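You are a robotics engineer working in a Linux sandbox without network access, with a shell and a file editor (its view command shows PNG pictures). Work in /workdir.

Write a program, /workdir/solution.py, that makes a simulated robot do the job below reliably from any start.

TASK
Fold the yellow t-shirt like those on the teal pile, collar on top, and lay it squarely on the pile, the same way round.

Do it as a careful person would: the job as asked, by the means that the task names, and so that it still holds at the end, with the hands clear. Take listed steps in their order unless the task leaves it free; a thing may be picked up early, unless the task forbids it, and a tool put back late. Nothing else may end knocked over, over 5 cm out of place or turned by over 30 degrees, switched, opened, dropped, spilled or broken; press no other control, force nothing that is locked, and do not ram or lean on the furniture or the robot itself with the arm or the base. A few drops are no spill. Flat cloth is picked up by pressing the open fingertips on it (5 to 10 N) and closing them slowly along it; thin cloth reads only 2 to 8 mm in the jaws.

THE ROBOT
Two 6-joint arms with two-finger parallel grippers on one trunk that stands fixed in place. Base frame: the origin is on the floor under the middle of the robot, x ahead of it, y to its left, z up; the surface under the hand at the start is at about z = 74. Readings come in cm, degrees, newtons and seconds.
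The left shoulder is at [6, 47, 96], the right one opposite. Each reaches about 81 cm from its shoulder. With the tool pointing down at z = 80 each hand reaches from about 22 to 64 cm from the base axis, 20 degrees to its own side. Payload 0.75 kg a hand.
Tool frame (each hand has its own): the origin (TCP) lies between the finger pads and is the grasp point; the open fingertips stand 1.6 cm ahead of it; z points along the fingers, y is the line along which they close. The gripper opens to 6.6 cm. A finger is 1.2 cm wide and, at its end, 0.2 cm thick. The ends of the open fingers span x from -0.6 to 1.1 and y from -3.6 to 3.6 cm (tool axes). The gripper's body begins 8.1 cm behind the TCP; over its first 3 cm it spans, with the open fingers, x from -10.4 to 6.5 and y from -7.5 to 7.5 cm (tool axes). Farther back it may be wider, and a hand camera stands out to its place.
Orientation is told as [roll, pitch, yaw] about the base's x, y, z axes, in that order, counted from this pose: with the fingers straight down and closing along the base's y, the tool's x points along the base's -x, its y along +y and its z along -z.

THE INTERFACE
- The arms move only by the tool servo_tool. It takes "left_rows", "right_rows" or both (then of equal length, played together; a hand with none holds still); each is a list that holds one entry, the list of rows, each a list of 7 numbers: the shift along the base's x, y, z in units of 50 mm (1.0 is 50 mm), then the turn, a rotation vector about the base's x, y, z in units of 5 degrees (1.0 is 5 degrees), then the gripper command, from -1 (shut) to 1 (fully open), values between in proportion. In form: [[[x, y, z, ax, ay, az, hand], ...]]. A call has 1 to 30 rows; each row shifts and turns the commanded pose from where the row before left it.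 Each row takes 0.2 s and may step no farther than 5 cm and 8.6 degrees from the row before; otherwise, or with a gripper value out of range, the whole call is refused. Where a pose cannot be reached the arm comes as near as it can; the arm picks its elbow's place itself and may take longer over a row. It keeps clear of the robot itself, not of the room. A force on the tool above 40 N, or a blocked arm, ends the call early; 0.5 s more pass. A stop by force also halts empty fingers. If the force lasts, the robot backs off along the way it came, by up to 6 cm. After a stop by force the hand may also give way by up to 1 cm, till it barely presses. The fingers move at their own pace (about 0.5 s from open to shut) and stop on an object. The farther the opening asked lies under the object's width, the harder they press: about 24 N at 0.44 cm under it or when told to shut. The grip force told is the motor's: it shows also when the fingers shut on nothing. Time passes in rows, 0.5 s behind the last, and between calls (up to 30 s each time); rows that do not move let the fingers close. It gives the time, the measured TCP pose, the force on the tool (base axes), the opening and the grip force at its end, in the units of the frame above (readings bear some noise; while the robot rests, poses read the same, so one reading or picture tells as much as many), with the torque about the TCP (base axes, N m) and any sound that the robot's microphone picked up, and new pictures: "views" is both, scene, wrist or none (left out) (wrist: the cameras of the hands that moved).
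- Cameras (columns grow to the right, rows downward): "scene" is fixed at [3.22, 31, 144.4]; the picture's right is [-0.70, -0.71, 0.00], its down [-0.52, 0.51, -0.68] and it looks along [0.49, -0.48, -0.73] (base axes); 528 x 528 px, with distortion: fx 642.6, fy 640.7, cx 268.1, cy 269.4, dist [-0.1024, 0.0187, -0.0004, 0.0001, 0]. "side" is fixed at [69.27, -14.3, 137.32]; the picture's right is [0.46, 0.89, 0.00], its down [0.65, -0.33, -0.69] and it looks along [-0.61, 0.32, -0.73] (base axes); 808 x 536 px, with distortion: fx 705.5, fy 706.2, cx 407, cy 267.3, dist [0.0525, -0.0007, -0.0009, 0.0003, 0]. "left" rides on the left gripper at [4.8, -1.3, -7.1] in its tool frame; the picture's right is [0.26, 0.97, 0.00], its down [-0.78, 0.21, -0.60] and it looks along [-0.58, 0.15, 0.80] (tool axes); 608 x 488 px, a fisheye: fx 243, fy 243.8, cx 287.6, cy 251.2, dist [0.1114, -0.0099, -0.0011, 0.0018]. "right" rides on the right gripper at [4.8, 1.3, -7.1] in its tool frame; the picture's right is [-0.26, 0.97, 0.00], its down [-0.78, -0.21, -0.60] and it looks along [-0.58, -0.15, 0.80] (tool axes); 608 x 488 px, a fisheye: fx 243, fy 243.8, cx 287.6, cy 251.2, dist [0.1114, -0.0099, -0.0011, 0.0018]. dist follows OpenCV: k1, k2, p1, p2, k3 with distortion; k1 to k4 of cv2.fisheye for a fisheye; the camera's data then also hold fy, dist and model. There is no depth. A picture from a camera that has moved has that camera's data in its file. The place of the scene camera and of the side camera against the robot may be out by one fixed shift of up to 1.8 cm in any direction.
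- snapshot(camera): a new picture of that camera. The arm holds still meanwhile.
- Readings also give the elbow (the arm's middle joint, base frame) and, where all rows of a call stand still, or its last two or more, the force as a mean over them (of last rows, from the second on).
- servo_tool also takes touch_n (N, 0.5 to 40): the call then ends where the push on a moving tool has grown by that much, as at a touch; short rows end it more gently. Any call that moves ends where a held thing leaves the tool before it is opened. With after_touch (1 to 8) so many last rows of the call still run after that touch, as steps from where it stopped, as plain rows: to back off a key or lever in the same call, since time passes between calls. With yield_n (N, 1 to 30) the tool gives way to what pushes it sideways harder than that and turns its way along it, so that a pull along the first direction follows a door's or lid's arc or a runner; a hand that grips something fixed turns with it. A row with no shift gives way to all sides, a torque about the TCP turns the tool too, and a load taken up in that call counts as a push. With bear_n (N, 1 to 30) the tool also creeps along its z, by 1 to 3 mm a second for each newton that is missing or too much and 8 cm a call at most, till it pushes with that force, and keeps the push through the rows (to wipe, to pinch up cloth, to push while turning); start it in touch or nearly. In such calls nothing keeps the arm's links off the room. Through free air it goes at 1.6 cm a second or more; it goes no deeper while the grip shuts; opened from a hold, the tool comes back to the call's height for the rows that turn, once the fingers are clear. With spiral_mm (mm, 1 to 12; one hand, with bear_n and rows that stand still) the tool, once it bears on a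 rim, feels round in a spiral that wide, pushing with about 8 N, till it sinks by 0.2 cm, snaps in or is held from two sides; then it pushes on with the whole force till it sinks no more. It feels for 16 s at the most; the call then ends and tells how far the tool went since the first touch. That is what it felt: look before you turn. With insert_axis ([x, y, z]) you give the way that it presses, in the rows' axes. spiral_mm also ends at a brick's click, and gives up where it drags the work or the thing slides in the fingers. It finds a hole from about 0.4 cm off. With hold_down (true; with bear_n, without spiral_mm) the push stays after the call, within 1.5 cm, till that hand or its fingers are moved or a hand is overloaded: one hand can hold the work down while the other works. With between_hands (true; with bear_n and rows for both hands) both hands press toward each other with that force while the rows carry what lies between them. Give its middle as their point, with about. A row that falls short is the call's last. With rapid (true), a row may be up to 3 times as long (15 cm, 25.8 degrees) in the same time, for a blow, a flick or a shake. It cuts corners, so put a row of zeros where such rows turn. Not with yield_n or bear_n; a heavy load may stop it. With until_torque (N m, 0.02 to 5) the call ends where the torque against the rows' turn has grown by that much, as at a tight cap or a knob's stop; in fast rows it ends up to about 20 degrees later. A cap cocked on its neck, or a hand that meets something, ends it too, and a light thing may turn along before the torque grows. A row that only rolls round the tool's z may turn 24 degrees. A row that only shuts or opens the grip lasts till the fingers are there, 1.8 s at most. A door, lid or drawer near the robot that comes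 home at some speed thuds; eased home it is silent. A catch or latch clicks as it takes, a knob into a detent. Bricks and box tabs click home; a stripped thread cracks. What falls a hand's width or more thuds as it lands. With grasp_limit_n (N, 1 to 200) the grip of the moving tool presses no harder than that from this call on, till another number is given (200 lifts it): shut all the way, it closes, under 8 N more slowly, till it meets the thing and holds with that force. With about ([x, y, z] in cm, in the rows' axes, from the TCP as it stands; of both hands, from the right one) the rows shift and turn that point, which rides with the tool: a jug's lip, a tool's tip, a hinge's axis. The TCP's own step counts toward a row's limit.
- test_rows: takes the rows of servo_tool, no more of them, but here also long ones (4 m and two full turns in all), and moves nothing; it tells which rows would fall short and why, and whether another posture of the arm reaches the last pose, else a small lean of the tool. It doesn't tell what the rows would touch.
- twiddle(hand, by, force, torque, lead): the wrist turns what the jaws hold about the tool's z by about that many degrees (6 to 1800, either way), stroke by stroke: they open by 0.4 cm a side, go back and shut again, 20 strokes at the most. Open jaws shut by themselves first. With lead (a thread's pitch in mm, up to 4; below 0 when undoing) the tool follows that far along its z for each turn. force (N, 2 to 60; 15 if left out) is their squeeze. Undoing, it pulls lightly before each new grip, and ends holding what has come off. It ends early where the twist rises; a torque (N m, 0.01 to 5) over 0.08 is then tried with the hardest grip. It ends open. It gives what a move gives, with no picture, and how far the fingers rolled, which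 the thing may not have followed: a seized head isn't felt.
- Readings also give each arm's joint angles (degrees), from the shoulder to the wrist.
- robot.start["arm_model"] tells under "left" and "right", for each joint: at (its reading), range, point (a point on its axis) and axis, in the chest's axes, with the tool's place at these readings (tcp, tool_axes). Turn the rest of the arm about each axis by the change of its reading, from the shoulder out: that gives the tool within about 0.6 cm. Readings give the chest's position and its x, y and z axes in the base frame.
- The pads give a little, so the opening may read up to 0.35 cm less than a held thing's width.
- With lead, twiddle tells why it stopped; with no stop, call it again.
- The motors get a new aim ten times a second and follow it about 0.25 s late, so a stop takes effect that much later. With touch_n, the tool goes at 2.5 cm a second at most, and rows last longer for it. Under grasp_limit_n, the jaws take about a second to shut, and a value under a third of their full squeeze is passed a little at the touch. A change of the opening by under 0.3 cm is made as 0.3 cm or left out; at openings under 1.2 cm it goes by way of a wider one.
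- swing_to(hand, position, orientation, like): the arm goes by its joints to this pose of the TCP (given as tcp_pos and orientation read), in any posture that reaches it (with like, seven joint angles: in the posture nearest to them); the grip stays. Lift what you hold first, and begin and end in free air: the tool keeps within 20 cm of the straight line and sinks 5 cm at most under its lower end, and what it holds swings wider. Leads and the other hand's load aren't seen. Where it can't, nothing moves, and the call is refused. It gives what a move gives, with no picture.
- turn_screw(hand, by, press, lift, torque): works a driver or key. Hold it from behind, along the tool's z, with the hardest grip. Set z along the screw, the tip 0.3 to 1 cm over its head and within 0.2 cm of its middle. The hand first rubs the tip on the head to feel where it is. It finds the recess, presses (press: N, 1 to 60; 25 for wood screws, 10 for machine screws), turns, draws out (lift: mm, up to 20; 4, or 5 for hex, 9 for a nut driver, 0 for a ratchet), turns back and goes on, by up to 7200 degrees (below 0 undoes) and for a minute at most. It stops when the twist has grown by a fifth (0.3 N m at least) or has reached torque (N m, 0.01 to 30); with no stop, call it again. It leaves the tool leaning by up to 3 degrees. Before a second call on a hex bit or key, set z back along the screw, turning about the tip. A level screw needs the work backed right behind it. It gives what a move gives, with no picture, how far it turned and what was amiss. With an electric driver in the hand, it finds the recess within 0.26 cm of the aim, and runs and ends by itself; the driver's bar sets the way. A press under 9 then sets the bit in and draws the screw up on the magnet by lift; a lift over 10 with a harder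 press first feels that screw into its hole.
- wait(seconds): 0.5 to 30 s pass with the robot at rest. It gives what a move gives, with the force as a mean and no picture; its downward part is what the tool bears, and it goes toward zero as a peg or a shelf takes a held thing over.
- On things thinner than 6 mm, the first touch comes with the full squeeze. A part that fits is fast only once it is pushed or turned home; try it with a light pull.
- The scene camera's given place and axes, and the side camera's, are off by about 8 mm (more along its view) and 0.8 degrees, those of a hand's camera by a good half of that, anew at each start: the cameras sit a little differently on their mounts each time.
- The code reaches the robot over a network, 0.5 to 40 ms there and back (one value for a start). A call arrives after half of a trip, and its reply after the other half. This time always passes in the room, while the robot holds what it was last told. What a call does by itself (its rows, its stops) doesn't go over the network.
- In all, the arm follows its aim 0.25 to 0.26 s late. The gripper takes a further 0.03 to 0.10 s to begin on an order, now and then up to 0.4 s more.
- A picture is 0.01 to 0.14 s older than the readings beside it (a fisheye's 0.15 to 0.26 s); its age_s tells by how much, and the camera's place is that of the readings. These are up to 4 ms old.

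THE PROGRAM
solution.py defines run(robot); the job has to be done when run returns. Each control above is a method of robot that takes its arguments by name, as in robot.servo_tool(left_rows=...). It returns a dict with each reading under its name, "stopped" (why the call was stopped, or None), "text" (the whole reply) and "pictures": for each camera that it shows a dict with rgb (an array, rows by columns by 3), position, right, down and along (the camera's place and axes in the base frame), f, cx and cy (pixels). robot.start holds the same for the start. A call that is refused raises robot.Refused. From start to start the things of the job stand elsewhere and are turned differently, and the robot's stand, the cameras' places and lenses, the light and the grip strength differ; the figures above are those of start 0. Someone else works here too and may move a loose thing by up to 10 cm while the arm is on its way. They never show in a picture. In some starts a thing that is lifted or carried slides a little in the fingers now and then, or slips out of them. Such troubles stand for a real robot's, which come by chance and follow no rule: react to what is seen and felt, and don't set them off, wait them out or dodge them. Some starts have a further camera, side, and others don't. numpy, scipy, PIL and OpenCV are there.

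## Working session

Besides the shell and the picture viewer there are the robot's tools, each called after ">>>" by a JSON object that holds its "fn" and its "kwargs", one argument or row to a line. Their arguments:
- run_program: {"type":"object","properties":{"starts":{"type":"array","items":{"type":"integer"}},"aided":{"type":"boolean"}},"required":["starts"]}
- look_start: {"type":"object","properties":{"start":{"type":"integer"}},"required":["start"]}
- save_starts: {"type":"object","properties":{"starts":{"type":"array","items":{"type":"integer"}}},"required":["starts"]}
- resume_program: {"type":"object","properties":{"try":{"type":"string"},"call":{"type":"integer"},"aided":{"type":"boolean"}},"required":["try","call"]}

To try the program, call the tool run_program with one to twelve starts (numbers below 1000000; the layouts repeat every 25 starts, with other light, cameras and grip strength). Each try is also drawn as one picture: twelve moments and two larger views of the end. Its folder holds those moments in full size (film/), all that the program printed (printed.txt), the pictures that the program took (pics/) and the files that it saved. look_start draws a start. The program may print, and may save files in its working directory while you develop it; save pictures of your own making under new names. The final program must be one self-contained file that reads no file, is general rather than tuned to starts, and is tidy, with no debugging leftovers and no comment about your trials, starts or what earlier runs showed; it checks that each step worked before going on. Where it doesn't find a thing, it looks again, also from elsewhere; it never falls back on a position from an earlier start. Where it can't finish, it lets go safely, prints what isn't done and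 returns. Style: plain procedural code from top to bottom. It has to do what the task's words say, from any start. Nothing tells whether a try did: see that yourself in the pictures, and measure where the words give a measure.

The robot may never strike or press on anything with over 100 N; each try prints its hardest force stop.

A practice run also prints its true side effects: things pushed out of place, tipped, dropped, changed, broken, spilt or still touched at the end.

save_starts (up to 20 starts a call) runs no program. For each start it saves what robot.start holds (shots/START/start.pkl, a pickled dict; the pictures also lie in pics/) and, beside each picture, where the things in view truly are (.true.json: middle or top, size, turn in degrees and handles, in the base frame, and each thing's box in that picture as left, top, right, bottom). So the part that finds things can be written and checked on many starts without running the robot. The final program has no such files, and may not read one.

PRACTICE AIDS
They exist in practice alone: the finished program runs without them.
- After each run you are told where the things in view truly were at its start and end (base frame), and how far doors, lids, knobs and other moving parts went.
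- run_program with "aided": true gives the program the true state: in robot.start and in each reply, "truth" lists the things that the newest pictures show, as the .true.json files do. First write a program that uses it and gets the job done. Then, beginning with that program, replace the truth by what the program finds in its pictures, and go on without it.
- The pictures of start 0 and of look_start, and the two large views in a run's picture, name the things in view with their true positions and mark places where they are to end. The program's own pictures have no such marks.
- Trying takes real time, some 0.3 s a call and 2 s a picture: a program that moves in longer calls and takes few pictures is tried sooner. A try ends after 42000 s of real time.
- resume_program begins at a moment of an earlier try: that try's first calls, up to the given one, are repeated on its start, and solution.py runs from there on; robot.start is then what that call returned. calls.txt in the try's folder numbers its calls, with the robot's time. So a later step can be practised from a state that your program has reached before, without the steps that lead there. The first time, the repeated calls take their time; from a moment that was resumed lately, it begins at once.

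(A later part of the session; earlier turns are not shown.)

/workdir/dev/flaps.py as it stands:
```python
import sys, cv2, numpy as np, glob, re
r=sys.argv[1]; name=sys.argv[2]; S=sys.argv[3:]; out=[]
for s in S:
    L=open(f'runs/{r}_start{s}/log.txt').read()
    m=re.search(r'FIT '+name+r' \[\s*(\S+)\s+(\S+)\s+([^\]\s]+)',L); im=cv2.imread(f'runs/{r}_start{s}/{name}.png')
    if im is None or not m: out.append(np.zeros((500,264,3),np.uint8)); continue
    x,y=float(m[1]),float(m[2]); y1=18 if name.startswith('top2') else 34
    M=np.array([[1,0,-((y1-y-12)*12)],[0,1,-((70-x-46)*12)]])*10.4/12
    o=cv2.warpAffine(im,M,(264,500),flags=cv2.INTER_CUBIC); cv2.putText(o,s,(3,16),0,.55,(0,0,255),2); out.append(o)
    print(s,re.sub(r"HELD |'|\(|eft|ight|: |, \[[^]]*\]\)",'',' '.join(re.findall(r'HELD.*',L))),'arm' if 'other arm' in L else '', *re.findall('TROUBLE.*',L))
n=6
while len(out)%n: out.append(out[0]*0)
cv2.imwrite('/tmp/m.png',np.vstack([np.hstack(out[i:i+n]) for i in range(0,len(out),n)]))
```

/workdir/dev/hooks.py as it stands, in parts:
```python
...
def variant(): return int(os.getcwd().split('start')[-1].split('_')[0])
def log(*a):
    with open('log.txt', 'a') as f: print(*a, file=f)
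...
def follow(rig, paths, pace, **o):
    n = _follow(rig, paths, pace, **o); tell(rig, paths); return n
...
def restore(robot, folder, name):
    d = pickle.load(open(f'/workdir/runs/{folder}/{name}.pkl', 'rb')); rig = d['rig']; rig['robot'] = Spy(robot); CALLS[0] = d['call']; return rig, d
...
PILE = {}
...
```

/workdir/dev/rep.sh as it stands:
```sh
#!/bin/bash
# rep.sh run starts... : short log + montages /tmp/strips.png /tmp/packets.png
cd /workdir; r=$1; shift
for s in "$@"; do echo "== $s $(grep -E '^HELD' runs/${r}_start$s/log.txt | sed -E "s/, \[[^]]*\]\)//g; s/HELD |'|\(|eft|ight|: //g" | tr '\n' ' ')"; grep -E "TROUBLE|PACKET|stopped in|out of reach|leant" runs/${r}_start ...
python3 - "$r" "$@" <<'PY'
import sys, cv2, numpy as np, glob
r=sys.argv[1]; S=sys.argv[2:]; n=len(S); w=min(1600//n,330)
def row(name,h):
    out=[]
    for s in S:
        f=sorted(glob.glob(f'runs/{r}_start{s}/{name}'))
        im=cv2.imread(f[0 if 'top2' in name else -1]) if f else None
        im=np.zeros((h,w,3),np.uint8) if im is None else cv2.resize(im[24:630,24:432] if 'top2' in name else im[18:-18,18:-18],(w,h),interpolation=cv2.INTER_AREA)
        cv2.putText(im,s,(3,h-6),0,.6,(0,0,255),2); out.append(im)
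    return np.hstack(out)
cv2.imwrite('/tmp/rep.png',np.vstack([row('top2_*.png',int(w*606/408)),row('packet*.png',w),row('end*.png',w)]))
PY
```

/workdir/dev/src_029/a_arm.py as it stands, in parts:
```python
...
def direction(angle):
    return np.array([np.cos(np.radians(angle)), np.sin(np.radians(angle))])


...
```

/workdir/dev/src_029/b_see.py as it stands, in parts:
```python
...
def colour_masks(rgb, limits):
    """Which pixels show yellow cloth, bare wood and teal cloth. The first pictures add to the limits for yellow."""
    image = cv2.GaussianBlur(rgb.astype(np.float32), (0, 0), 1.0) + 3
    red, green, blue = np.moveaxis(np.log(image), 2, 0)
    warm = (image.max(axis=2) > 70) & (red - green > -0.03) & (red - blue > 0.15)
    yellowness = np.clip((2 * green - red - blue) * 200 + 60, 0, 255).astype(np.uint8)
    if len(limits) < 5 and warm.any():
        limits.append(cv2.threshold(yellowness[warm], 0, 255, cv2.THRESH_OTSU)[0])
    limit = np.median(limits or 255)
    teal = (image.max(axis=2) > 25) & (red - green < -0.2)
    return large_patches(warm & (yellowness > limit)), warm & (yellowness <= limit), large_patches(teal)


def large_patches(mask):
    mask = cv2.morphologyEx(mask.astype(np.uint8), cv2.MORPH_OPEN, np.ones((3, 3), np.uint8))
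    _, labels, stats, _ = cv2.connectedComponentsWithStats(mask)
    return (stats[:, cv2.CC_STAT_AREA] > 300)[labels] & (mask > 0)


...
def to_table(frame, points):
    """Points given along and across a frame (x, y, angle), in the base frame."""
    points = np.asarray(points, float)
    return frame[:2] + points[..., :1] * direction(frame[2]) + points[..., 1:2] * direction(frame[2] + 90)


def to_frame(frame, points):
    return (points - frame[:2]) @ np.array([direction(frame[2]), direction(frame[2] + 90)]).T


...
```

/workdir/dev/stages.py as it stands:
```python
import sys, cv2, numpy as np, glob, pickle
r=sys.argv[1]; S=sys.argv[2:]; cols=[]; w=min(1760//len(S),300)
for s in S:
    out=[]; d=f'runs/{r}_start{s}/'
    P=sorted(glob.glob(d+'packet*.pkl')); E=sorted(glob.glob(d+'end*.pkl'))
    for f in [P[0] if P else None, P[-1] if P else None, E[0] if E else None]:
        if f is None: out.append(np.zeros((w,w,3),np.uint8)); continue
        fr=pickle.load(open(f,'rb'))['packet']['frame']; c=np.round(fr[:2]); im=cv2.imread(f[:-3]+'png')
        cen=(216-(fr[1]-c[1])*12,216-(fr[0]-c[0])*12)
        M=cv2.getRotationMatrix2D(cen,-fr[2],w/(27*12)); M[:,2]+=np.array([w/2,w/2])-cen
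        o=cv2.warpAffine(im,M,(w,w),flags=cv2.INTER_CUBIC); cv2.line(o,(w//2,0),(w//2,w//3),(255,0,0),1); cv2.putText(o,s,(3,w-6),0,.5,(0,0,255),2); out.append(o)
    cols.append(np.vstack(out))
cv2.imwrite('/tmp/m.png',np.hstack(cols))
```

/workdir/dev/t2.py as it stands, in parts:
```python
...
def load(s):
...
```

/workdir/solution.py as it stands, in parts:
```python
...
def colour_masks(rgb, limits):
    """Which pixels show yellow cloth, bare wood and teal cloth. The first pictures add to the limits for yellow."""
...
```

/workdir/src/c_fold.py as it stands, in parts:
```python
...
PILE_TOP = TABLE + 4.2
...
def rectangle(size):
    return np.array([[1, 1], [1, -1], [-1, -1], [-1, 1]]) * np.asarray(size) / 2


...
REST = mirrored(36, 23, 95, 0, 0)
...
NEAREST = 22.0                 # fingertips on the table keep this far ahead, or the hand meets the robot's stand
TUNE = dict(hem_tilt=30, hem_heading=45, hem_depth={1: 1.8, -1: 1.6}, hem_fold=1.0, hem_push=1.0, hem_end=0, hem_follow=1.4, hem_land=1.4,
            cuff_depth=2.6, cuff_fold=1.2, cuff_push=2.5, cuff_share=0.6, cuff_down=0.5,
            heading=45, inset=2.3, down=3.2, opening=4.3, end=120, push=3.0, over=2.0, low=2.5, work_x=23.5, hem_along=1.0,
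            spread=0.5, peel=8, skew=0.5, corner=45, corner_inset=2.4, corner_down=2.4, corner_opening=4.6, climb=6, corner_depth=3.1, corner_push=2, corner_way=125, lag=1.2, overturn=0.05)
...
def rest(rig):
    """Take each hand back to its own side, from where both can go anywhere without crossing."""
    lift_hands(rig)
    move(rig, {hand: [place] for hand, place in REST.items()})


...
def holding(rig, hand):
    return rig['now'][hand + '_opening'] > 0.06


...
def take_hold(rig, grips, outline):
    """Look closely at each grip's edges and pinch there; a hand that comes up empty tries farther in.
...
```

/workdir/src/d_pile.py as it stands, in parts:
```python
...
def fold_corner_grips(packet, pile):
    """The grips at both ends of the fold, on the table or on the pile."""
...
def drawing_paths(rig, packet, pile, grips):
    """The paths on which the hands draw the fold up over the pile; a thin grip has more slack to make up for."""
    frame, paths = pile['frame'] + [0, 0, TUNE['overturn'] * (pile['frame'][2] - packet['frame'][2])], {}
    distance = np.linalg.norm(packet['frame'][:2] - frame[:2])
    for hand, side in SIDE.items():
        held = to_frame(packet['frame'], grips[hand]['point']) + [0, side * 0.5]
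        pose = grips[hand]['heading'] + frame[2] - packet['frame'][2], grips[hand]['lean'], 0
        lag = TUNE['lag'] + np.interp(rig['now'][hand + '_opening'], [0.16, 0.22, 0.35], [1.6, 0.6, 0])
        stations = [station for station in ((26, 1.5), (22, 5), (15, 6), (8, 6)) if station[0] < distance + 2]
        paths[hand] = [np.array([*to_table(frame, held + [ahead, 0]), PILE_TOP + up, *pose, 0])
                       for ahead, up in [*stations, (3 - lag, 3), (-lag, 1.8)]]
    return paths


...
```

```bash
cd /workdir; cp -r src dev/src_031; sed -i 's/grep -E "TROUBLE|PACKET|stopped in|out of reach|leant"/grep -E "TROUBLE Not|PACKET (packet1|end1)|stopped in|out of reach|leant"/' dev/rep.sh; S="100 102 105 106 107 108 109 111 113 114 116 123"; dev/rep.sh 031 $S; python3 dev/stages.py 031 100 102 105 106 107 108; cp /tmp/m.png /tmp/a.png;  python3 dev/stages.py 031 111 113 114 116 123 109;  cp /tmp/m.png /tmp/b.png; python3 dev/flaps.py 031 top2_1 $S >/dev/null
```

```text
== 100 {r0.38, l0.22} {l0.4, r0.0} {r0.22} {l0.22, r0.3} {l0.53, r0.38} 
PACKET packet1 frame: [ 31.2 , -3.14, 177.32], size: [21.18, 18.71], miss: 0.94
PACKET end1 frame: [ 39.22, -23.68, 29.64], size: [21.95, 18.78], miss: 0.88 rel [ 0.52 -0.84] 0.6
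== 102 {r0.24, l0.17} {l0.38, r0.0} {r0.24} {l0.28, r0.32} {l0.17, r0.45} 
PACKET packet1 frame: [ 31.38, -2.97, 179.85], size: [21.2 , 19.89], miss: 1.06
PACKET end1 frame: [ 38.65, -23.03, 33.55], size: [22.15, 19.86], miss: 0.70 rel [ 0.01 -0.02] 3.7
== 105 {r0.34, l0.22} {l0.41, r0.18} {l0.25, r0.25} {l0.24, r0.45} 
PACKET packet1 frame: [ 32.49, -3.32, 180.99], size: [20.97, 20.33], miss: 0.72
PACKET end1 frame: [ 38.41, -22.37, 33.86], size: [21.94, 19.17], miss: 0.92 rel [-0.2 0.33] 3.5
== 106 {r0.4, l0.24} {l0.32, r0.24} {l0.32, r0.4} {l0.56, r0.36} 
 TEXT 73 1 None right hand out of reach, approached as far as the arm can: row 1 row 1: the arm cant take that pose from this posture; short by 0.7 cm
PACKET packet1 frame: [ 31.22, -4.26, 176.69], size: [21.59, 19.93], miss: 1.05
PACKET end1 frame: [ 38.84, -23.09, 35.53], size: [20.33, 19.03], miss: 1.65 rel [-1.1 0.22] 1.4
 TEXT 197 3 stopped in row 3 right hand: the force on the tool passed its limit at 62 N the readings are from after the stop; the commanded pose is no
== 107 {r0.46, l0.26} {l0.36, r0.2} {l0.3, r0.49} {l0.26, r0.66} 
PACKET packet1 frame: [ 32.57, -3.16, 177.18], size: [21.08, 19.07], miss: 0.85
PACKET end1 frame: [ 37.87, -22.25, 27.48], size: [21.58, 18.38], miss: 0.80 rel [-0.57 0.28] 0.4
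== 108 {r0.42, l0.21} {l0.42, r0.09} {l0.21, r0.3} {l0.18, r0.3} 
 TEXT 120 7 None left hand out of reach, approached as far as the arm can: row 7 row 7: joint 2 at its end 1 is at the shoulder; short by 0.0 cm and 0
PACKET packet1 frame: [ 32.64, -2.56, 172.81], size: [20.98, 22.23], miss: 1.39
PACKET end1 frame: [ 38.79, -22.59, 39.23], size: [21.3 , 20.48], miss: 0.95 rel [-0.04 0.31] 7.5
== 109 {r0.43, l0.18} {l0.22, r0.0} {r0.19} 
TROUBLE Not done: folding the shirt onto the pile, since the shirt could not be folded in half.
== 111 {r0.21, l0.25} {l0.29, r0.0} {r0.25} {l0.15, r0.34} {l0.4, r0.55} 
PACKET packet1 frame: [ 32.19, -3.7 , 171.64], size: [21.22, 20.85], miss: 1.44
PACKET end1 frame: [ 39.12, -22.32, 26.8 ], size: [22.51, 20.4 ], miss: 0.99 rel [ 0.12 -0.25] -0.8
== 113 {r0.2, l0.2} {l0.31, r0.17} {l0.31, r0.31} {l0.31, r0.48} 
PACKET packet1 frame: [ 32.03, -3.8 , 180.5 ], size: [20.92, 20.45], miss: 0.94
PACKET end1 frame: [ 38.41, -23.38, 26.7 ], size: [21.5, 20.2], miss: 0.83 rel [-0.83 -0.11] -1.4
== 114 {l0.28, r0.23} {r0.28, l0.23} {l0.3, r0.55} {l0.44, r0.37} 
 TEXT 37 1 None left hand out of reach, approached as far as the arm can: row 1 row 1: the arm would meet the robots body; short by 0.9 cm and 1.0 deg
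 TEXT 38 1 None left hand out of reach, approached as far as the arm can: row 1 row 1: the arm would meet the robots body; short by 1.6 cm and 0.0 deg
PACKET packet1 frame: [ 31.71, 2.99, 176.6 ], size: [21.44, 19.76], miss: 0.82
 TEXT 190 24 None left hand out of reach, approached as far as the arm can: row 24 row 24: the arm would meet the robots body; short by 0.4 cm and 0.0
 TEXT 192 1 None left hand out of reach, approached as far as the arm can: row 1 row 1: the arm would meet the robots body; short by 1.1 cm and 2.0 de
PACKET end1 frame: [ 37.08, -23.93, 30.17], size: [22.8, 19.7], miss: 0.80 rel [-0.6 0.45] -2.1
== 116 {r0.45, l0.21} {l0.35, r0.0} {r0.18} {l0.3, r0.29} {l0.54, r0.43} 
PACKET packet1 frame: [ 31.97, -1.57, 177.52], size: [20.84, 19.4 ], miss: 0.91
PACKET end1 frame: [ 39.32, -23.14, 34.64], size: [20.68, 19.45], miss: 1.00 rel [-0.24 -0.29] 2.0
== 123 {r0.35, l0.25} {l0.47, r0.16} {l0.27, r0.3} {l0.36, r0.36} 
PACKET packet1 frame: [ 32.48, -3.03, 180.32], size: [20.87, 18.83], miss: 1.15
 TEXT 162 2 None left hand out of reach, approached as far as the arm can: row 2 row 2: the arm would meet the other arm; short by 0.4 cm and 0.0 degr
PACKET end1 frame: [ 38.54, -22.26, 32.68], size: [21.75, 19.66], miss: 0.95 rel [-0.13 0.8 ] 2.5
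```

View /tmp/m.png

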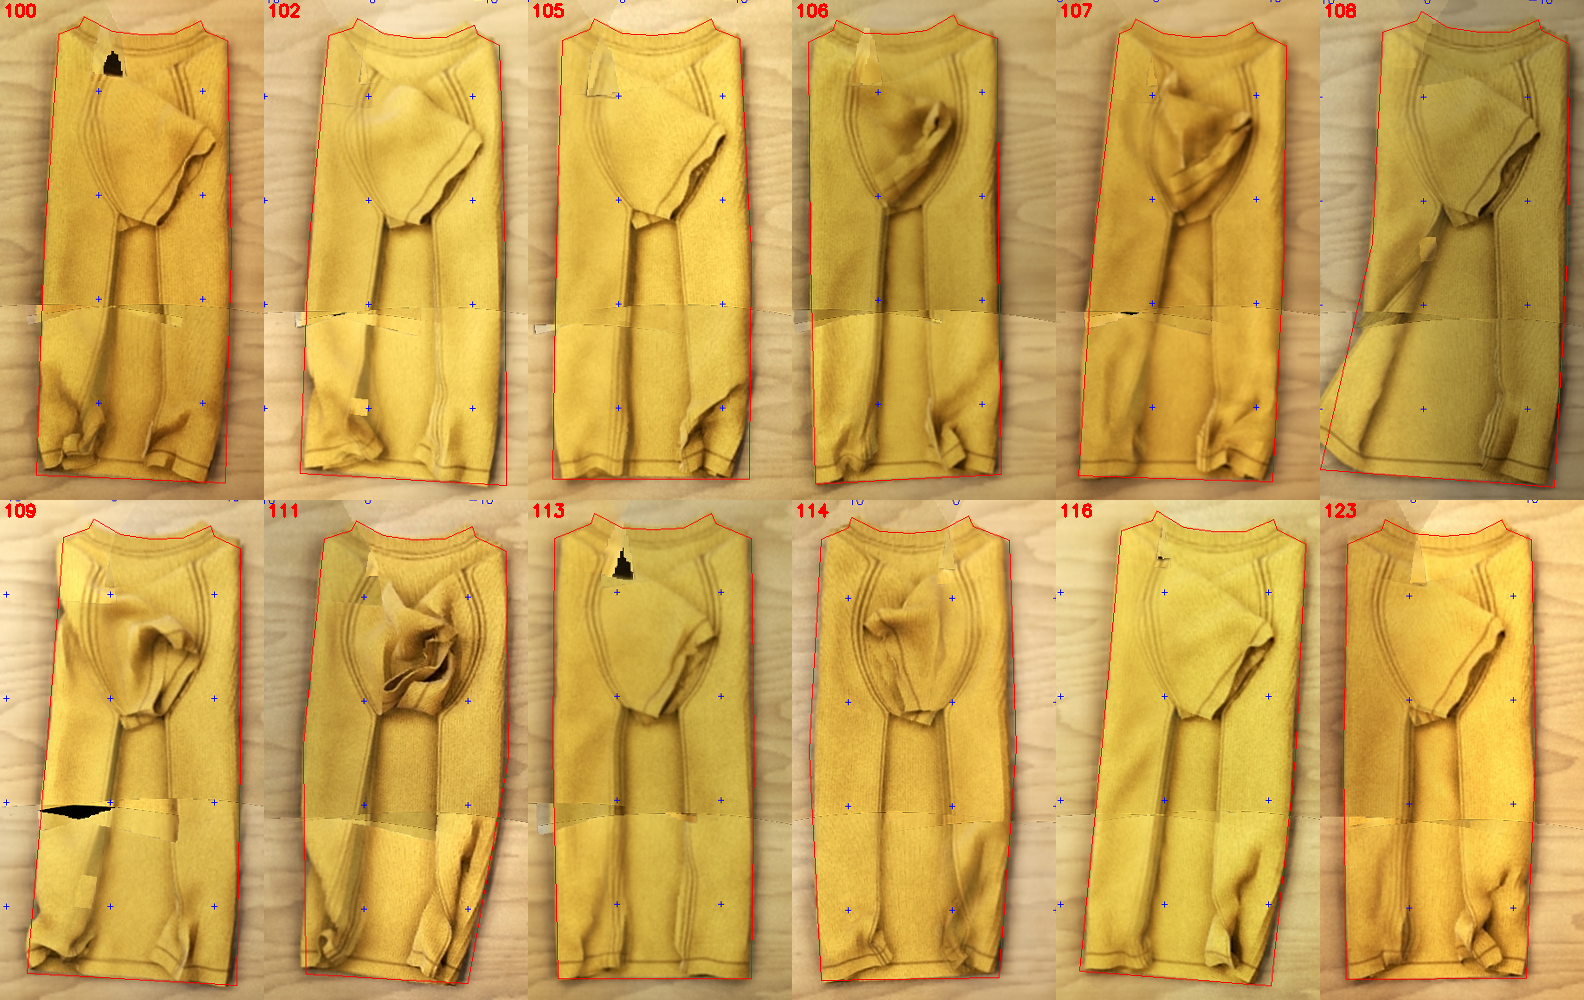

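View /tmp/a.png

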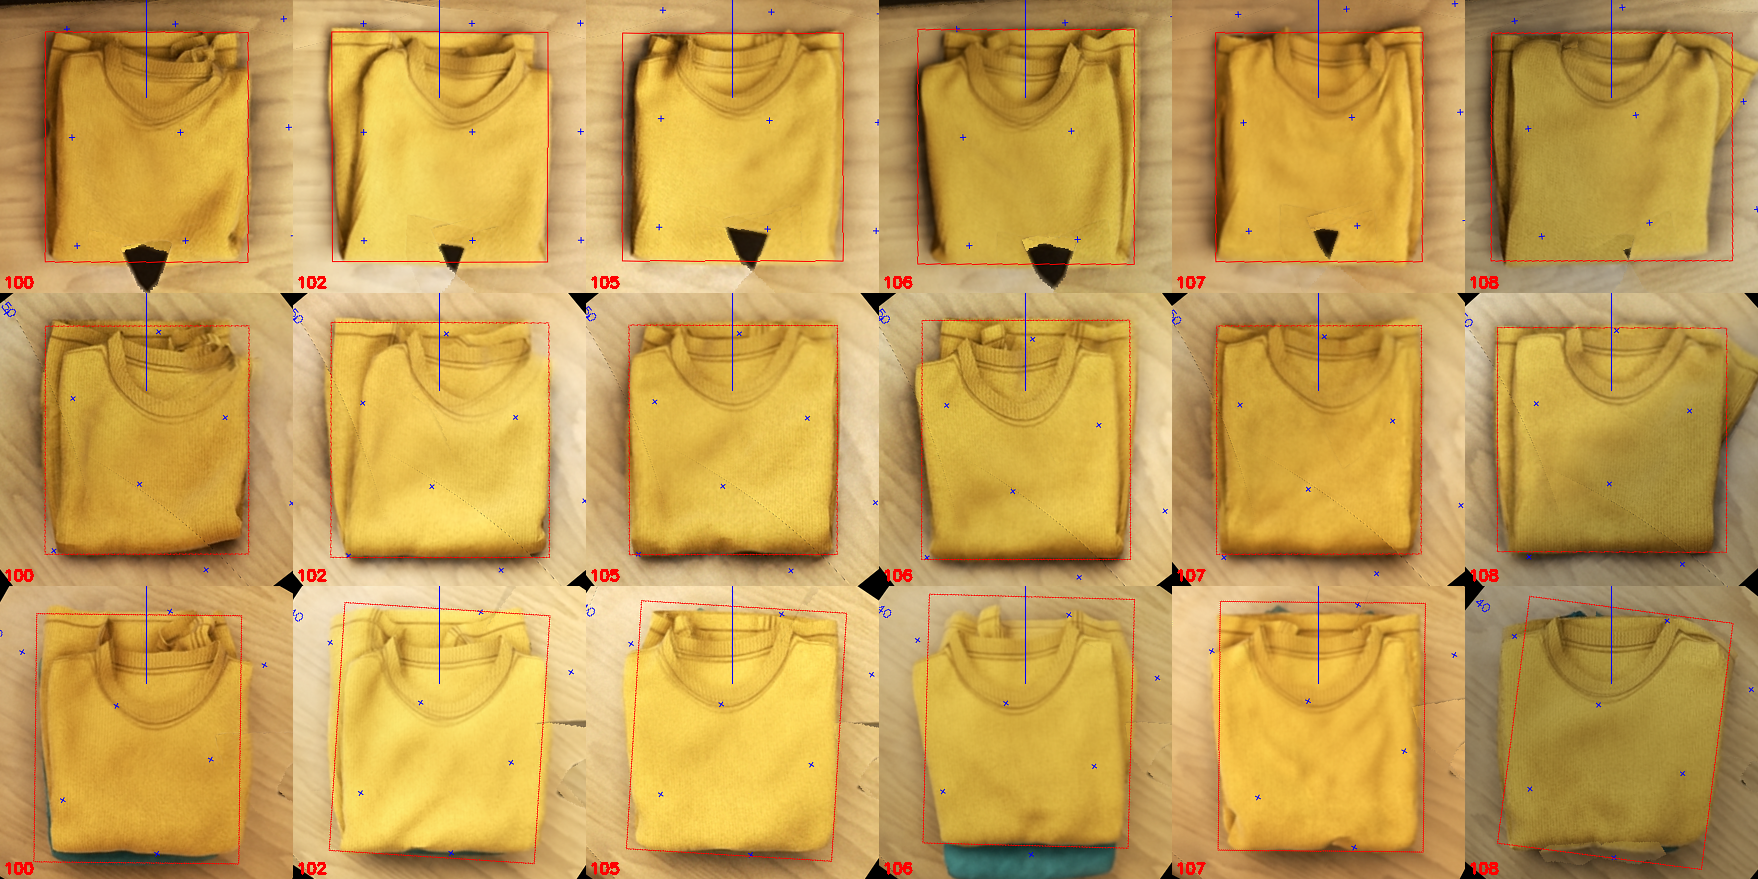

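```bash
cd /workdir && for s in 100 102 105 106 107 108 111 113 114 116 123; do echo "== $s"; grep -B4 -A2 "truth held" runs/031_start$s/log.txt | grep -E "^#" | head -2 | sed -E 's/real=[0-9]+ //; s/ +/ /g' | cut -c1-120;  awk '/  teal/{p=c; c=$0} /truth held/{getline n; print c, "->", n; exit}' runs/031_start$s/log.txt | sed -E 's/ +/ /g; s/teal//g'; done; grep -E "LIES|FIT|fit miss" runs/031_start109/log.txt | cut -c1-150| tail -8; grep -B7 -A3 "62 N" runs/031_start106/log.txt | cut -c1-150
```

```text
== 100
#191 t=276.6 r [54.1 -7. 78. 7.2 11.5 0. 0. ] d=[-0.4 0. -1.6] F=[9.6, 7.6, -3.7] o=0.38 g=32.9 
#192 t=282.2 l [ 27.4 -21.4 80. -107.1 15. 0. 0. ] d=[0.4 0.1 0.4] F=[-0.1, 2.3, 1.2] o=0.5 g=4.3 
  [([37.9, -23.0], 28.0), ([39.0, -23.4], 25.0)] ->  [([37.1, -23.5], 30.0), ([39.0, -23.4], 25.0)]
== 102
#169 t=230.2 r [53.5 -8.6 78. 5.4 7.5 0. 0. ] d=[-1. -0.2 -1.8] F=[1.4, 1.5, -3.0] o=0.45 g=23.9 
#170 t=235.8 l [ 25.6 -21.8 80. -106.2 15. 0. 0. ] d=[0.6 0.2 0.1] F=[-1.1, 2.5, 1.1] o=0.17 g=23.6 
  [([39.2, -22.9], 30.0), ([40.3, -23.2], 27.0)] ->  [([38.5, -23.2], 31.0), ([40.1, -23.3], 28.0)]
== 105
#174 t=247.7 r [53.5 -7.9 78. 6.1 8. 0. 0. ] d=[-0.9 -0.3 -1.7] F=[8.5, 7.1, -2.2] o=0.45 g=4.0 
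#175 t=253.1 l [ 26.3 -20.8 80. -105.7 15. 0. 0. ] d=[0.5 0.3 0.1] F=[-0.7, 2.9, 1.2] o=0.22 g=31.3 
  [([38.6, -21.9], 30.0), ([39.7, -22.3], 28.0)] ->  [([38.3, -22.2], 31.0), ([39.7, -22.3], 28.0)]
== 106
#174 t=241.8 r [53.8 -7.8 78. 7.4 9. 0. 0. ] d=[-0.7 0. -1.6] F=[10.3, 8.4, -2.2] o=0.36 g=33.5 
#175 t=247.3 l [ 27.9 -22.3 80. -101.8 15. 0. 0. ] d=[ 0.3 -0.1 0.1] F=[-2.7, 8.6, 3.4] o=0.36 g=32.7 
  [([39.6, -22.6], 32.0), ([40.4, -22.6], 31.0)] ->  [([36.0, -25.3], 37.0), ([37.8, -24.4], 35.0)]
== 107
#184 t=267.7 r [54. -7.2 78. 6. 11. 0. 0. ] d=[-0.9 -0.2 -1.9] F=[8.8, 7.9, -2.8] o=0.66 g=5.8 
#185 t=273.3 l [ 26.5 -19.8 80. -109.1 15. 0. 0. ] d=[ 0.4 -0. 0.3] F=[-2.1, 4.5, 1.5] o=0.23 g=22.0 
  [([38.7, -22.0], 27.0), ([39.8, -22.4], 24.0)] ->  [([38.6, -22.0], 27.0), ([39.8, -22.4], 24.0)]
== 108
#186 t=261.2 r [53.2 -7.4 78. 2.7 8. 0. 0. ] d=[-1. -0.5 -1.9] F=[4.8, 3.5, -2.3] o=0.3 g=33.3 
#187 t=266.8 l [ 25.7 -21.6 80. -104.1 15. 0. 0. ] d=[ 0.4 0. -0.1] F=[-0.2, 1.0, 1.2] o=0.18 g=33.1 
  [([38.9, -22.5], 31.0), ([40.0, -22.8], 28.0)] ->  [([38.9, -22.5], 31.0), ([40.0, -22.8], 28.0)]
== 111
#192 t=270.1 r [54.2 -8.4 78. 6.3 9. 0. 0. ] d=[-0.9 -0.1 -1.7] F=[8.1, 7.9, -2.3] o=0.55 g=2.4 
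#193 t=275.6 l [ 27.1 -20.1 80. -108.6 15. 0. 0. ] d=[0.6 0.2 0.2] F=[-2.8, 9.3, 2.1] o=0.36 g=23.4 
  [([38.6, -22.8], 27.0), ([39.8, -23.2], 24.0)] ->  [([38.5, -22.8], 27.0), ([39.8, -23.2], 24.0)]
== 113
#192 t=273.9 r [54. -8.2 78. 5.5 8.5 0. 0. ] d=[-0.7 -0. -1.7] F=[9.2, 7.4, -2.5] o=0.48 g=33.2 
#193 t=279.4 l [ 26.9 -20.1 80. -108. 15. 0. 0. ] d=[0.4 0.2 0.3] F=[-0.6, 2.1, 1.2] o=0.31 g=32.9 
  [([39.0, -22.2], 27.0), ([40.0, -22.2], 25.0)] ->  [([39.0, -22.2], 27.0), ([40.0, -22.2], 25.0)]
== 114
#190 t=272.8 l [ 26.4 -23.2 80. -103.8 15. 0. 0. ] d=[0.7 0.1 0.7] F=[2.2, -1.5, 1.6] o=0.44 g=24.5 
#190 t=272.8 r [ 33.9 -34.9 80. -13.8 0. 0. 0. ] d=[0. 0.4 1.2] F=[4.1, 3.0, -1.4] o=0.37 g=24.4 
  [([37.9, -24.5], 31.0), ([38.8, -24.7], 28.0)] ->  [([37.4, -24.8], 32.0), ([38.8, -24.7], 28.0)]
== 116
#167 t=242.5 r [53.2 -8.1 78. 3.5 7.5 0. 0. ] d=[-1. 0. -1.5] F=[-2.1, -1.9, -1.7] o=0.43 g=6.0 
#168 t=248.1 l [ 28.2 -21.6 80. -103.2 15. 0. 0. ] d=[0.4 0.4 0. ] F=[-3.4, 10.2, 3.0] o=0.54 g=6.9 
  [([38.8, -22.5], 32.0), ([39.9, -22.9], 30.0)] ->  [([36.6, -24.1], 39.0), ([38.4, -23.7], 34.0)]
== 123
#162 t=219.8 r [52.9 -8.2 76.7 6.9 8.5 0. 0. ] d=[0. 0. 0.] F=[9.0, 7.8, -2.4] o=0.36 g=22.2 
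#163 t=225.2 l [ 27.2 -21.3 80. -105.9 15. 0. 0. ] d=[0.1 0.2 0.1] F=[-2.8, 7.9, 1.9] o=0.35 g=22.6 
  [([38.9, -22.7], 30.0), ([40.0, -22.9], 28.0)] ->  [([38.7, -22.8], 31.0), ([40.0, -22.9], 28.0)]
FIT top2_2 [23.02 -1.14 -4.03] {-1: array([10.85,  9.9 ,  8.48]), 1: array([9.22, 8.72, 8.63])}
LIES yellow False 179 [4.16 5.19 6.54]
fit miss 1.7 length 43.9
FIT top2_3 [23.05 -1.25 -3.25] {-1: array([10.87, 10.06,  8.88]), 1: array([9.31, 8.51, 8.19])}
LIES yellow False 169 [4.12 5.55 6.59]
fit miss 1.8 length 43.9
FIT top2_4 [23.03 -1.44 -2.83] {-1: array([10.81, 10.  ,  8.92]), 1: array([9.43, 8.4 , 7.94])}
LIES yellow False 163 [4.15 5.46 6.33]
#193 t=280.3 real=1879 r [  45.7  -33.7   98.  -130.    -5.     0.     6.6] d=[ 0.1 -0.4 -0. ] F=[-5.7, -2.3, -1.1] o=6.6 g=0.0 
PACKET end2 {'frame': array([ 41.83, -36.03,  -7.35]), 'size': array([20.01, 18.51]), 'miss': np.float64(1.5243545766714848)}
SAVED end2 call 194
  truth end2 195 {'centre': [41.0, -35.8, 79.1], 'top_z': 81.4, 'own_corners': [[53.7, -35.2, 77.8], [52.3, -42.8, 76.7], [40.9, -30.3, 79.3], [43.3, 
  teal [([38.2, -35.5], -7.0), ([40.5, -36.5], -9.0)]
STROKE [ 42.88 -36.41  -8.76] [ 50.35 -37.8  -12.34] 0.08 [ 28.92 -33.7 ] -9
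#196 t=286.9 real=1888 r [ 28.9 -33.7  78.2  -8.8  20.    0.    6.6] d=[-0.1  0.2  0.4] F=[0.8, 0.2, 2.2] o=6.6 g=0.1 
   TEXT 197 3 stopped in row 3 (right hand): the force on the tool passed its limit at 62 N (the readings are from after the stop); the commanded pose
#197 t=288.5 real=1919 r [ 29.4 -33.   77.3  -8.8  20.    0.    6.6] d=[0. 0. 0.] F=[0.9, 0.1, 6.0] o=6.56 g=0.2 
   TEXT 198 3 None stops so far: 1, the hardest at 62 N
#198 t=289.6 real=1942 r [ 29.4 -33.   87.   -8.8  20.    0.    6.6] d=[-0.7 -0.6 -0.5] F=[0.7, 0.4, -3.9] o=6.6 g=0.1 
   TEXT 199 1 None stops so far: 1, the hardest at 62 N
#199 t=290.4 real=1947 l [36.  23.  95.   0.   0.   0.   6.6] d=[-0.   0.1 -0.1] F=[-0.5, 0.2, -0.2] o=6.6 g=0.0 
   TEXT 200 7 None stops so far: 1, the hardest at 62 N
#200 t=292.3 real=1948 r [ 47.3 -37.8  98.    0.   -5.    0.    6.6] d=[-0.   0.  -0.4] F=[-7.1, -0.6, -3.0] o=6.6 g=0.1 
   TEXT 202 11 None stops so far: 1, the hardest at 62 N
#202 t=295.1 real=1951 r [ 49.3 -35.   98.  -70.   -5.    0.    6.6] d=[ 0.2 -0.1 -0.1] F=[-5.2, -1.7, -1.9] o=6.6 g=0.1 
   TEXT 204 9 None stops so far: 1, the hardest at 62 N
#204 t=297.4 real=1954 r [  52.3  -35.5   98.  -130.    -5.     0.     6.6] d=[ 0.2 -0.2  0. ] F=[-7.6, -1.6, -2.2] o=6.6 g=0.1 
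PACKET end3 {'frame': array([ 41.31, -35.76,  -6.74]), 'size': array([21.62, 19.9 ]), 'miss': np.float64(1.6224528369450897)}
SAVED end3 call 205
  truth end3 206 {'centre': [39.2, -35.6, 79.1], 'top_z': 81.5, 'own_corners': [[52.9, -35.6, 78.3], [51.4, -43.6, 76.8], [39.5, -30.0, 79.1], [40.5, 
  teal [([38.6, -35.5], -7.0), ([41.0, -36.3], -9.0)]
STROKE [ 42.37 -36.14  -8.15] [ 50.47 -37.45 -10.29] 0.04 [ 28.34 -33.82] -8
   TEXT 207 20 None stops so far: 1, the hardest at 62 N
#207 t=303.5 real=1961 r [ 28.3 -33.8  78.2  -8.1  20.    0.    6.6] d=[-0.3  0.1  0.6] F=[1.1, 1.1, 1.9] o=6.6 g=0.0 
   TEXT 208 18 None stops so far: 1, the hardest at 62 N
#208 t=307.6 real=2019 r [ 37.5 -34.8  89.  -10.3  20.    0.    6.6] d=[ 0.1  0.  -0.2] F=[-0.7, -1.0, -4.1] o=6.6 g=0.1 
   TEXT 209 1 None stops so far: 1, the hardest at 62 N
#209 t=308.4 real=2022 l [36.  23.  95.   0.   0.   0.   6.6] d=[-0.1 -0.1  0. ] F=[-1.1, 0.8, -1.5] o=6.6 g=0.1 
   TEXT 210 6 None stops so far: 1, the hardest at 62 N
#210 t=310.2 real=2023 r [ 47.5 -37.5  98.    0.   -5.    0.    6.6] d=[-0.2  0.1 -0.8] F=[-6.4, -0.7, -2.3] o=6.6 g=0.1 
   TEXT 212 11 None stops so far: 1, the hardest at 62 N
#212 t=313.0 real=2026 r [ 49.4 -34.6  98.  -70.   -5.    0.    6.6] d=[ 0.4 -0.1  0.3] F=[-5.2, -0.8, -1.2] o=6.6 g=0.1 
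   TEXT 214 9 None stops so far: 1, the hardest at 62 N
#214 t=315.3 real=2028 r [  52.4  -35.2   98.  -130.    -5.     0.     6.6] d=[ 0.1 -0.3 -0.2] F=[-7.9, -1.8, -1.8] o=6.6 g=0.0 
PACKET end4 {'frame': array([ 50.63, -36.4 ,  -8.  ]), 'size': array([21.99, 20.59]), 'miss': np.float64(1.2113603838514295)}
SAVED end4 call 215
  truth end4 216 {'centre': [48.1, -36.2, 79.3], 'top_z': 82.6, 'own_corners': [[62.1, -36.3, 79.0], [60.8, -44.7, 77.7], [47.4, -30.5, 79.1], [49.0, 
  teal [([49.4, -36.4], -7.0), ([54.1, -38.1], -11.0)]
   TEXT 217 18 None stops so far: 1, the hardest at 62 N
#217 t=319.7 real=2033 l [36.  23.  95.   0.   0.   0.   6.6] d=[ 0.1 -0.   0. ] F=[0.5, -0.7, -0.1] o=6.6 g=0.2 
#217 t=319.7 real=2033 r [ 36.  -23.   95.    0.    0.    0.    6.6] d=[-0.1 -0.   0.1] F=[4.7, 3.3, 0.2] o=6.6 g=0.1 
```

```bash
cd /workdir && ls runs/031_start109/pics | tail -4; cat > /tmp/t.py <<'E'
exec(open('/workdir/solution.py').read())
d=pickle.load(open('runs/031_start109/top2_4.pkl','rb')); rig=d['rig']; print(rig['left']['yellow limits'],rig['right']['yellow limits'])
fs=sorted(glob.glob('runs/031_start109/pics/*.png'))[-2:]; out=[]
for f in fs:
    hand='left' if 'left' in f else 'right'; im=cv2.imread(f); y,w,t=colour_masks(im[...,::-1],rig[hand]['yellow limits'])
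    m=np.zeros_like(im); m[y]=(0,255,255); m[w]=(60,100,160); m[t]=(200,200,0); out+=[im,m]
cv2.imwrite('/tmp/m.png',cv2.resize(np.hstack(out),None,fx=.65,fy=.65,interpolation=cv2.INTER_AREA))
E
python3 /tmp/t.py; grep -nE "^PILE|  truth  |LIES" runs/031_start106/log.txt | cut -c1-110 | tail -5;  grep -nE "^PILE|  truth  |LIES" runs/031_start116/log.txt | cut -c1-110 | tail -5
```

```text
162_left.json
162_left.png
163_right.json
163_right.png
[131.0, 132.0, 136.0, 133.0, 132.0] [137.0, 139.0, 135.0, 128.0, 138.0]
223:PILE {'frame': array([ 51.3 , -48.38,  20.07]), 'size': array([22.69, 18.58]), 'miss': np.float64(0.538737
224:  truth  154 {'centre': [52.7, 1.6, 75.3], 'top_z': 77.5, 'own_corners': [[58.4, 12.3, 75.8], [63.8, 8.1, 
233:PILE {'frame': array([ 39.88, -22.66,  34.12]), 'size': array([22.75, 18.62]), 'miss': np.float64(0.499654
234:  truth  165 {'centre': [52.7, 1.6, 75.3], 'top_z': 77.5, 'own_corners': [[58.4, 12.3, 75.8], [63.8, 8.1, 
240:LIES yellow True 144 [0.28 0.34 0.53]
206:PILE {'frame': array([ 40.12, -33.08, -15.41]), 'size': array([23.05, 18.97]), 'miss': np.float64(0.487249
207:  truth  147 {'centre': [52.1, 2.7, 75.2], 'top_z': 77.4, 'own_corners': [[54.7, 13.8, 75.6], [61.5, 8.7, 
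216:PILE {'frame': array([ 39.36, -22.76,  32.64]), 'size': array([23.19, 18.98]), 'miss': np.float64(0.503114
217:  truth  158 {'centre': [52.1, 2.7, 75.2], 'top_z': 77.4, 'own_corners': [[54.7, 13.8, 75.6], [61.5, 8.7, 
223:LIES yellow True 188 [0.11 0.17 0.35]
```

View /tmp/m.png

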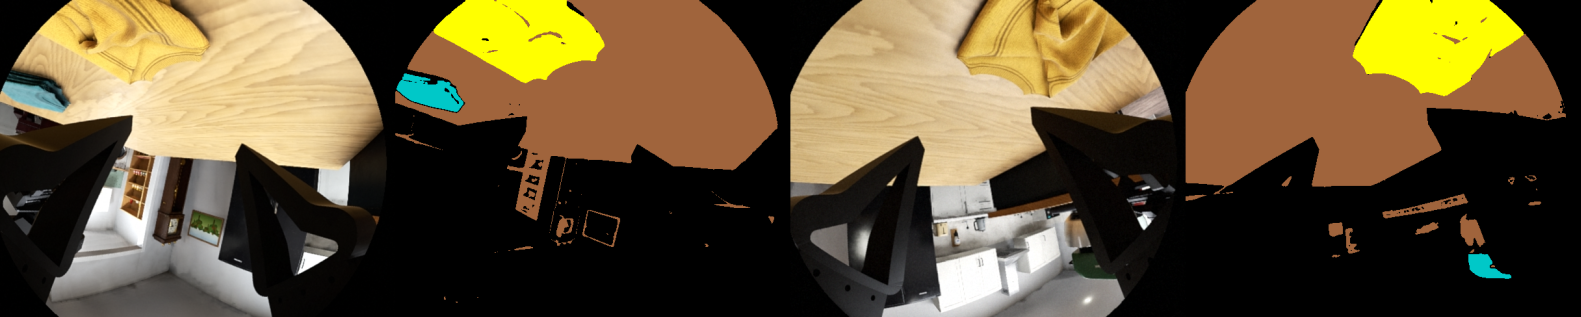

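```bash
cd /workdir && python3 - <<'E'
def rep(a,b):
    global s
    assert s.count(a)==1,(s.count(a),a); s=s.replace(a,b)
p='src/b_see.py'; s=open(p).read()
rep("""    teal = (image.max(axis=2) > 25) & (red - green < -0.2)
    return large_patches(warm & (yellowness > limit)), warm & (yellowness <= limit), large_patches(teal)
""","""    masks = warm & (yellowness > limit), (image.max(axis=2) > 25) & (red - green < -0.2)
    yellow, teal = (~large_patches(~large_patches(mask, 300), 1000) for mask in masks)
    return yellow, warm & ~yellow & ~teal, teal
""")
rep("def large_patches(mask):","def large_patches(mask, least):"); rep("cv2.CC_STAT_AREA] > 300)[labels]","cv2.CC_STAT_AREA] > least)[labels]")
open(p,'w').write(s)
p='src/c_fold.py'; s=open(p).read()
rep("hem_depth={1: 1.8, -1: 1.6}","hem_depth={1: 2.2, -1: 1.5}"); rep("'_opening'] > 0.06","'_opening'] > 0.12"); rep("climb=6","climb=6, low_end=1.8")
open(p,'w').write(s)
p='src/d_pile.py'; s=open(p).read()
rep("((26, 1.5), (22, 5), (15, 6), (8, 6))","((26, 1.5), (22, TUNE['climb'] - 1), (15, TUNE['climb']), (8, TUNE['climb']))"); rep("(3 - lag, 3), (-lag, 1.8)]","(3 - lag, TUNE['low_end'] + 1.2), (-lag, TUNE['low_end'])]")
open(p,'w').write(s)
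E
cat > dev/e21.py <<'E'
CASE = {106: ([39.88, -22.66, 34.12], [22.75, 18.62]), 116: ([39.36, -22.76, 32.64], [23.19, 18.98])}
def run(robot):
    s = variant(); rig, d = restore(robot, f'031_start{s}', 'packet2'); rig['now'] = robot.wait(seconds=0.5)
    pile = {'frame': np.array(CASE[s][0]), 'size': np.array(CASE[s][1])}; PILE.update(pile); packet = d['packet']
    rig['left']['place'] = REST['left']; rig['right']['place'] = np.r_[pile['frame'][:2] - 3 * direction(-130), 98, -130, -5, 0, 6.6]
    grips = fold_corner_grips(packet, pile); rest(rig)
    take_hold(rig, grips, to_table(packet['frame'], rectangle(packet['size'])))
    paths = drawing_paths(rig, packet, pile, grips)
    fine = {h: np.concatenate([np.linspace(a, b, 3)[1:] for a, b in zip([rig[h]['place']] + p, p)]) for h, p in paths.items()}
    for i in range(len(fine['left'])):
        follow(rig, {h: [p[i]] for h, p in fine.items()}, 2.0)
        for cam in ('side', 'scene', 'right'):
            try: r = robot.snapshot(camera=cam)
            except robot.Refused: continue
            cv2.imwrite(f'peek_{i:02d}_{cam}.jpg', np.ascontiguousarray(r['pictures'][cam]['rgb'][..., ::-1]))
            t = [(t['centre'][:2], (t['yaw'] + 180) % 180 - 90) for t in r.get('truth') or [] if 'teal' in t['name']]
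            if t: log('STEP', i, cam, to_frame(pile['frame'], fine['left'][i][:2]), round(fine['left'][i][2] - PILE_TOP, 1), t)
E
dev/build.sh dev/e21.py; python3 /tmp/t.py; ls runs/031_start106/pics | head -4;  ls runs/031_start116/pics | head -8
```

```text
1296 solution.py
[131.0, 132.0, 136.0, 133.0, 132.0] [137.0, 139.0, 135.0, 128.0, 138.0]
000_left.json
000_left.png
000_right.json
000_right.png
000_left.json
000_left.png
000_right.json
000_right.png
000_scene.json
000_scene.png
000_side.json
000_side.png
```

>>> {"fn": "resume_program", "kwargs": {
  "try": "031_start106",
  "call": 165,
  "aided": true
}}

```text
start 106: the program ran to its end; ended at 257 s after 58 calls; force stops 0; side effects: tee pile was pushed out of place; child tee is still touched; picture: runs/032_start106/film.png
truly, at the start (base frame, cm): yellow t-shirt middle [43.5, 6.5, 74.2], its own corners (two of the hem, then the upper outer ends) [[20.5, -10.3, 74.2], [20.2, 22.9, 74.2], [54.8, 31.8, 74.3], [55.2, -18.6, 74.3]], the middle of its top edge [63.8, 6.7, 74.2], 100% lying open
truly, at the end (base frame, cm): yellow t-shirt middle [38.2, -24.2, 79.3], its own corners (two of the hem, then the upper outer ends) [[47.4, -15.5, 79.2], [51.6, -22.1, 79.6], [34.6, -20.1, 79.2], [43.1, -27.0, 79.6]], the middle of its top edge [45.5, -18.8, 79.4], 29% lying open; folded teal t-shirt middle [39.2, -22.9, 77.1], turned -57.0 degrees; folded teal t-shirt middle [40.4, -22.6, 75.0], turned -59.0 degrees
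```

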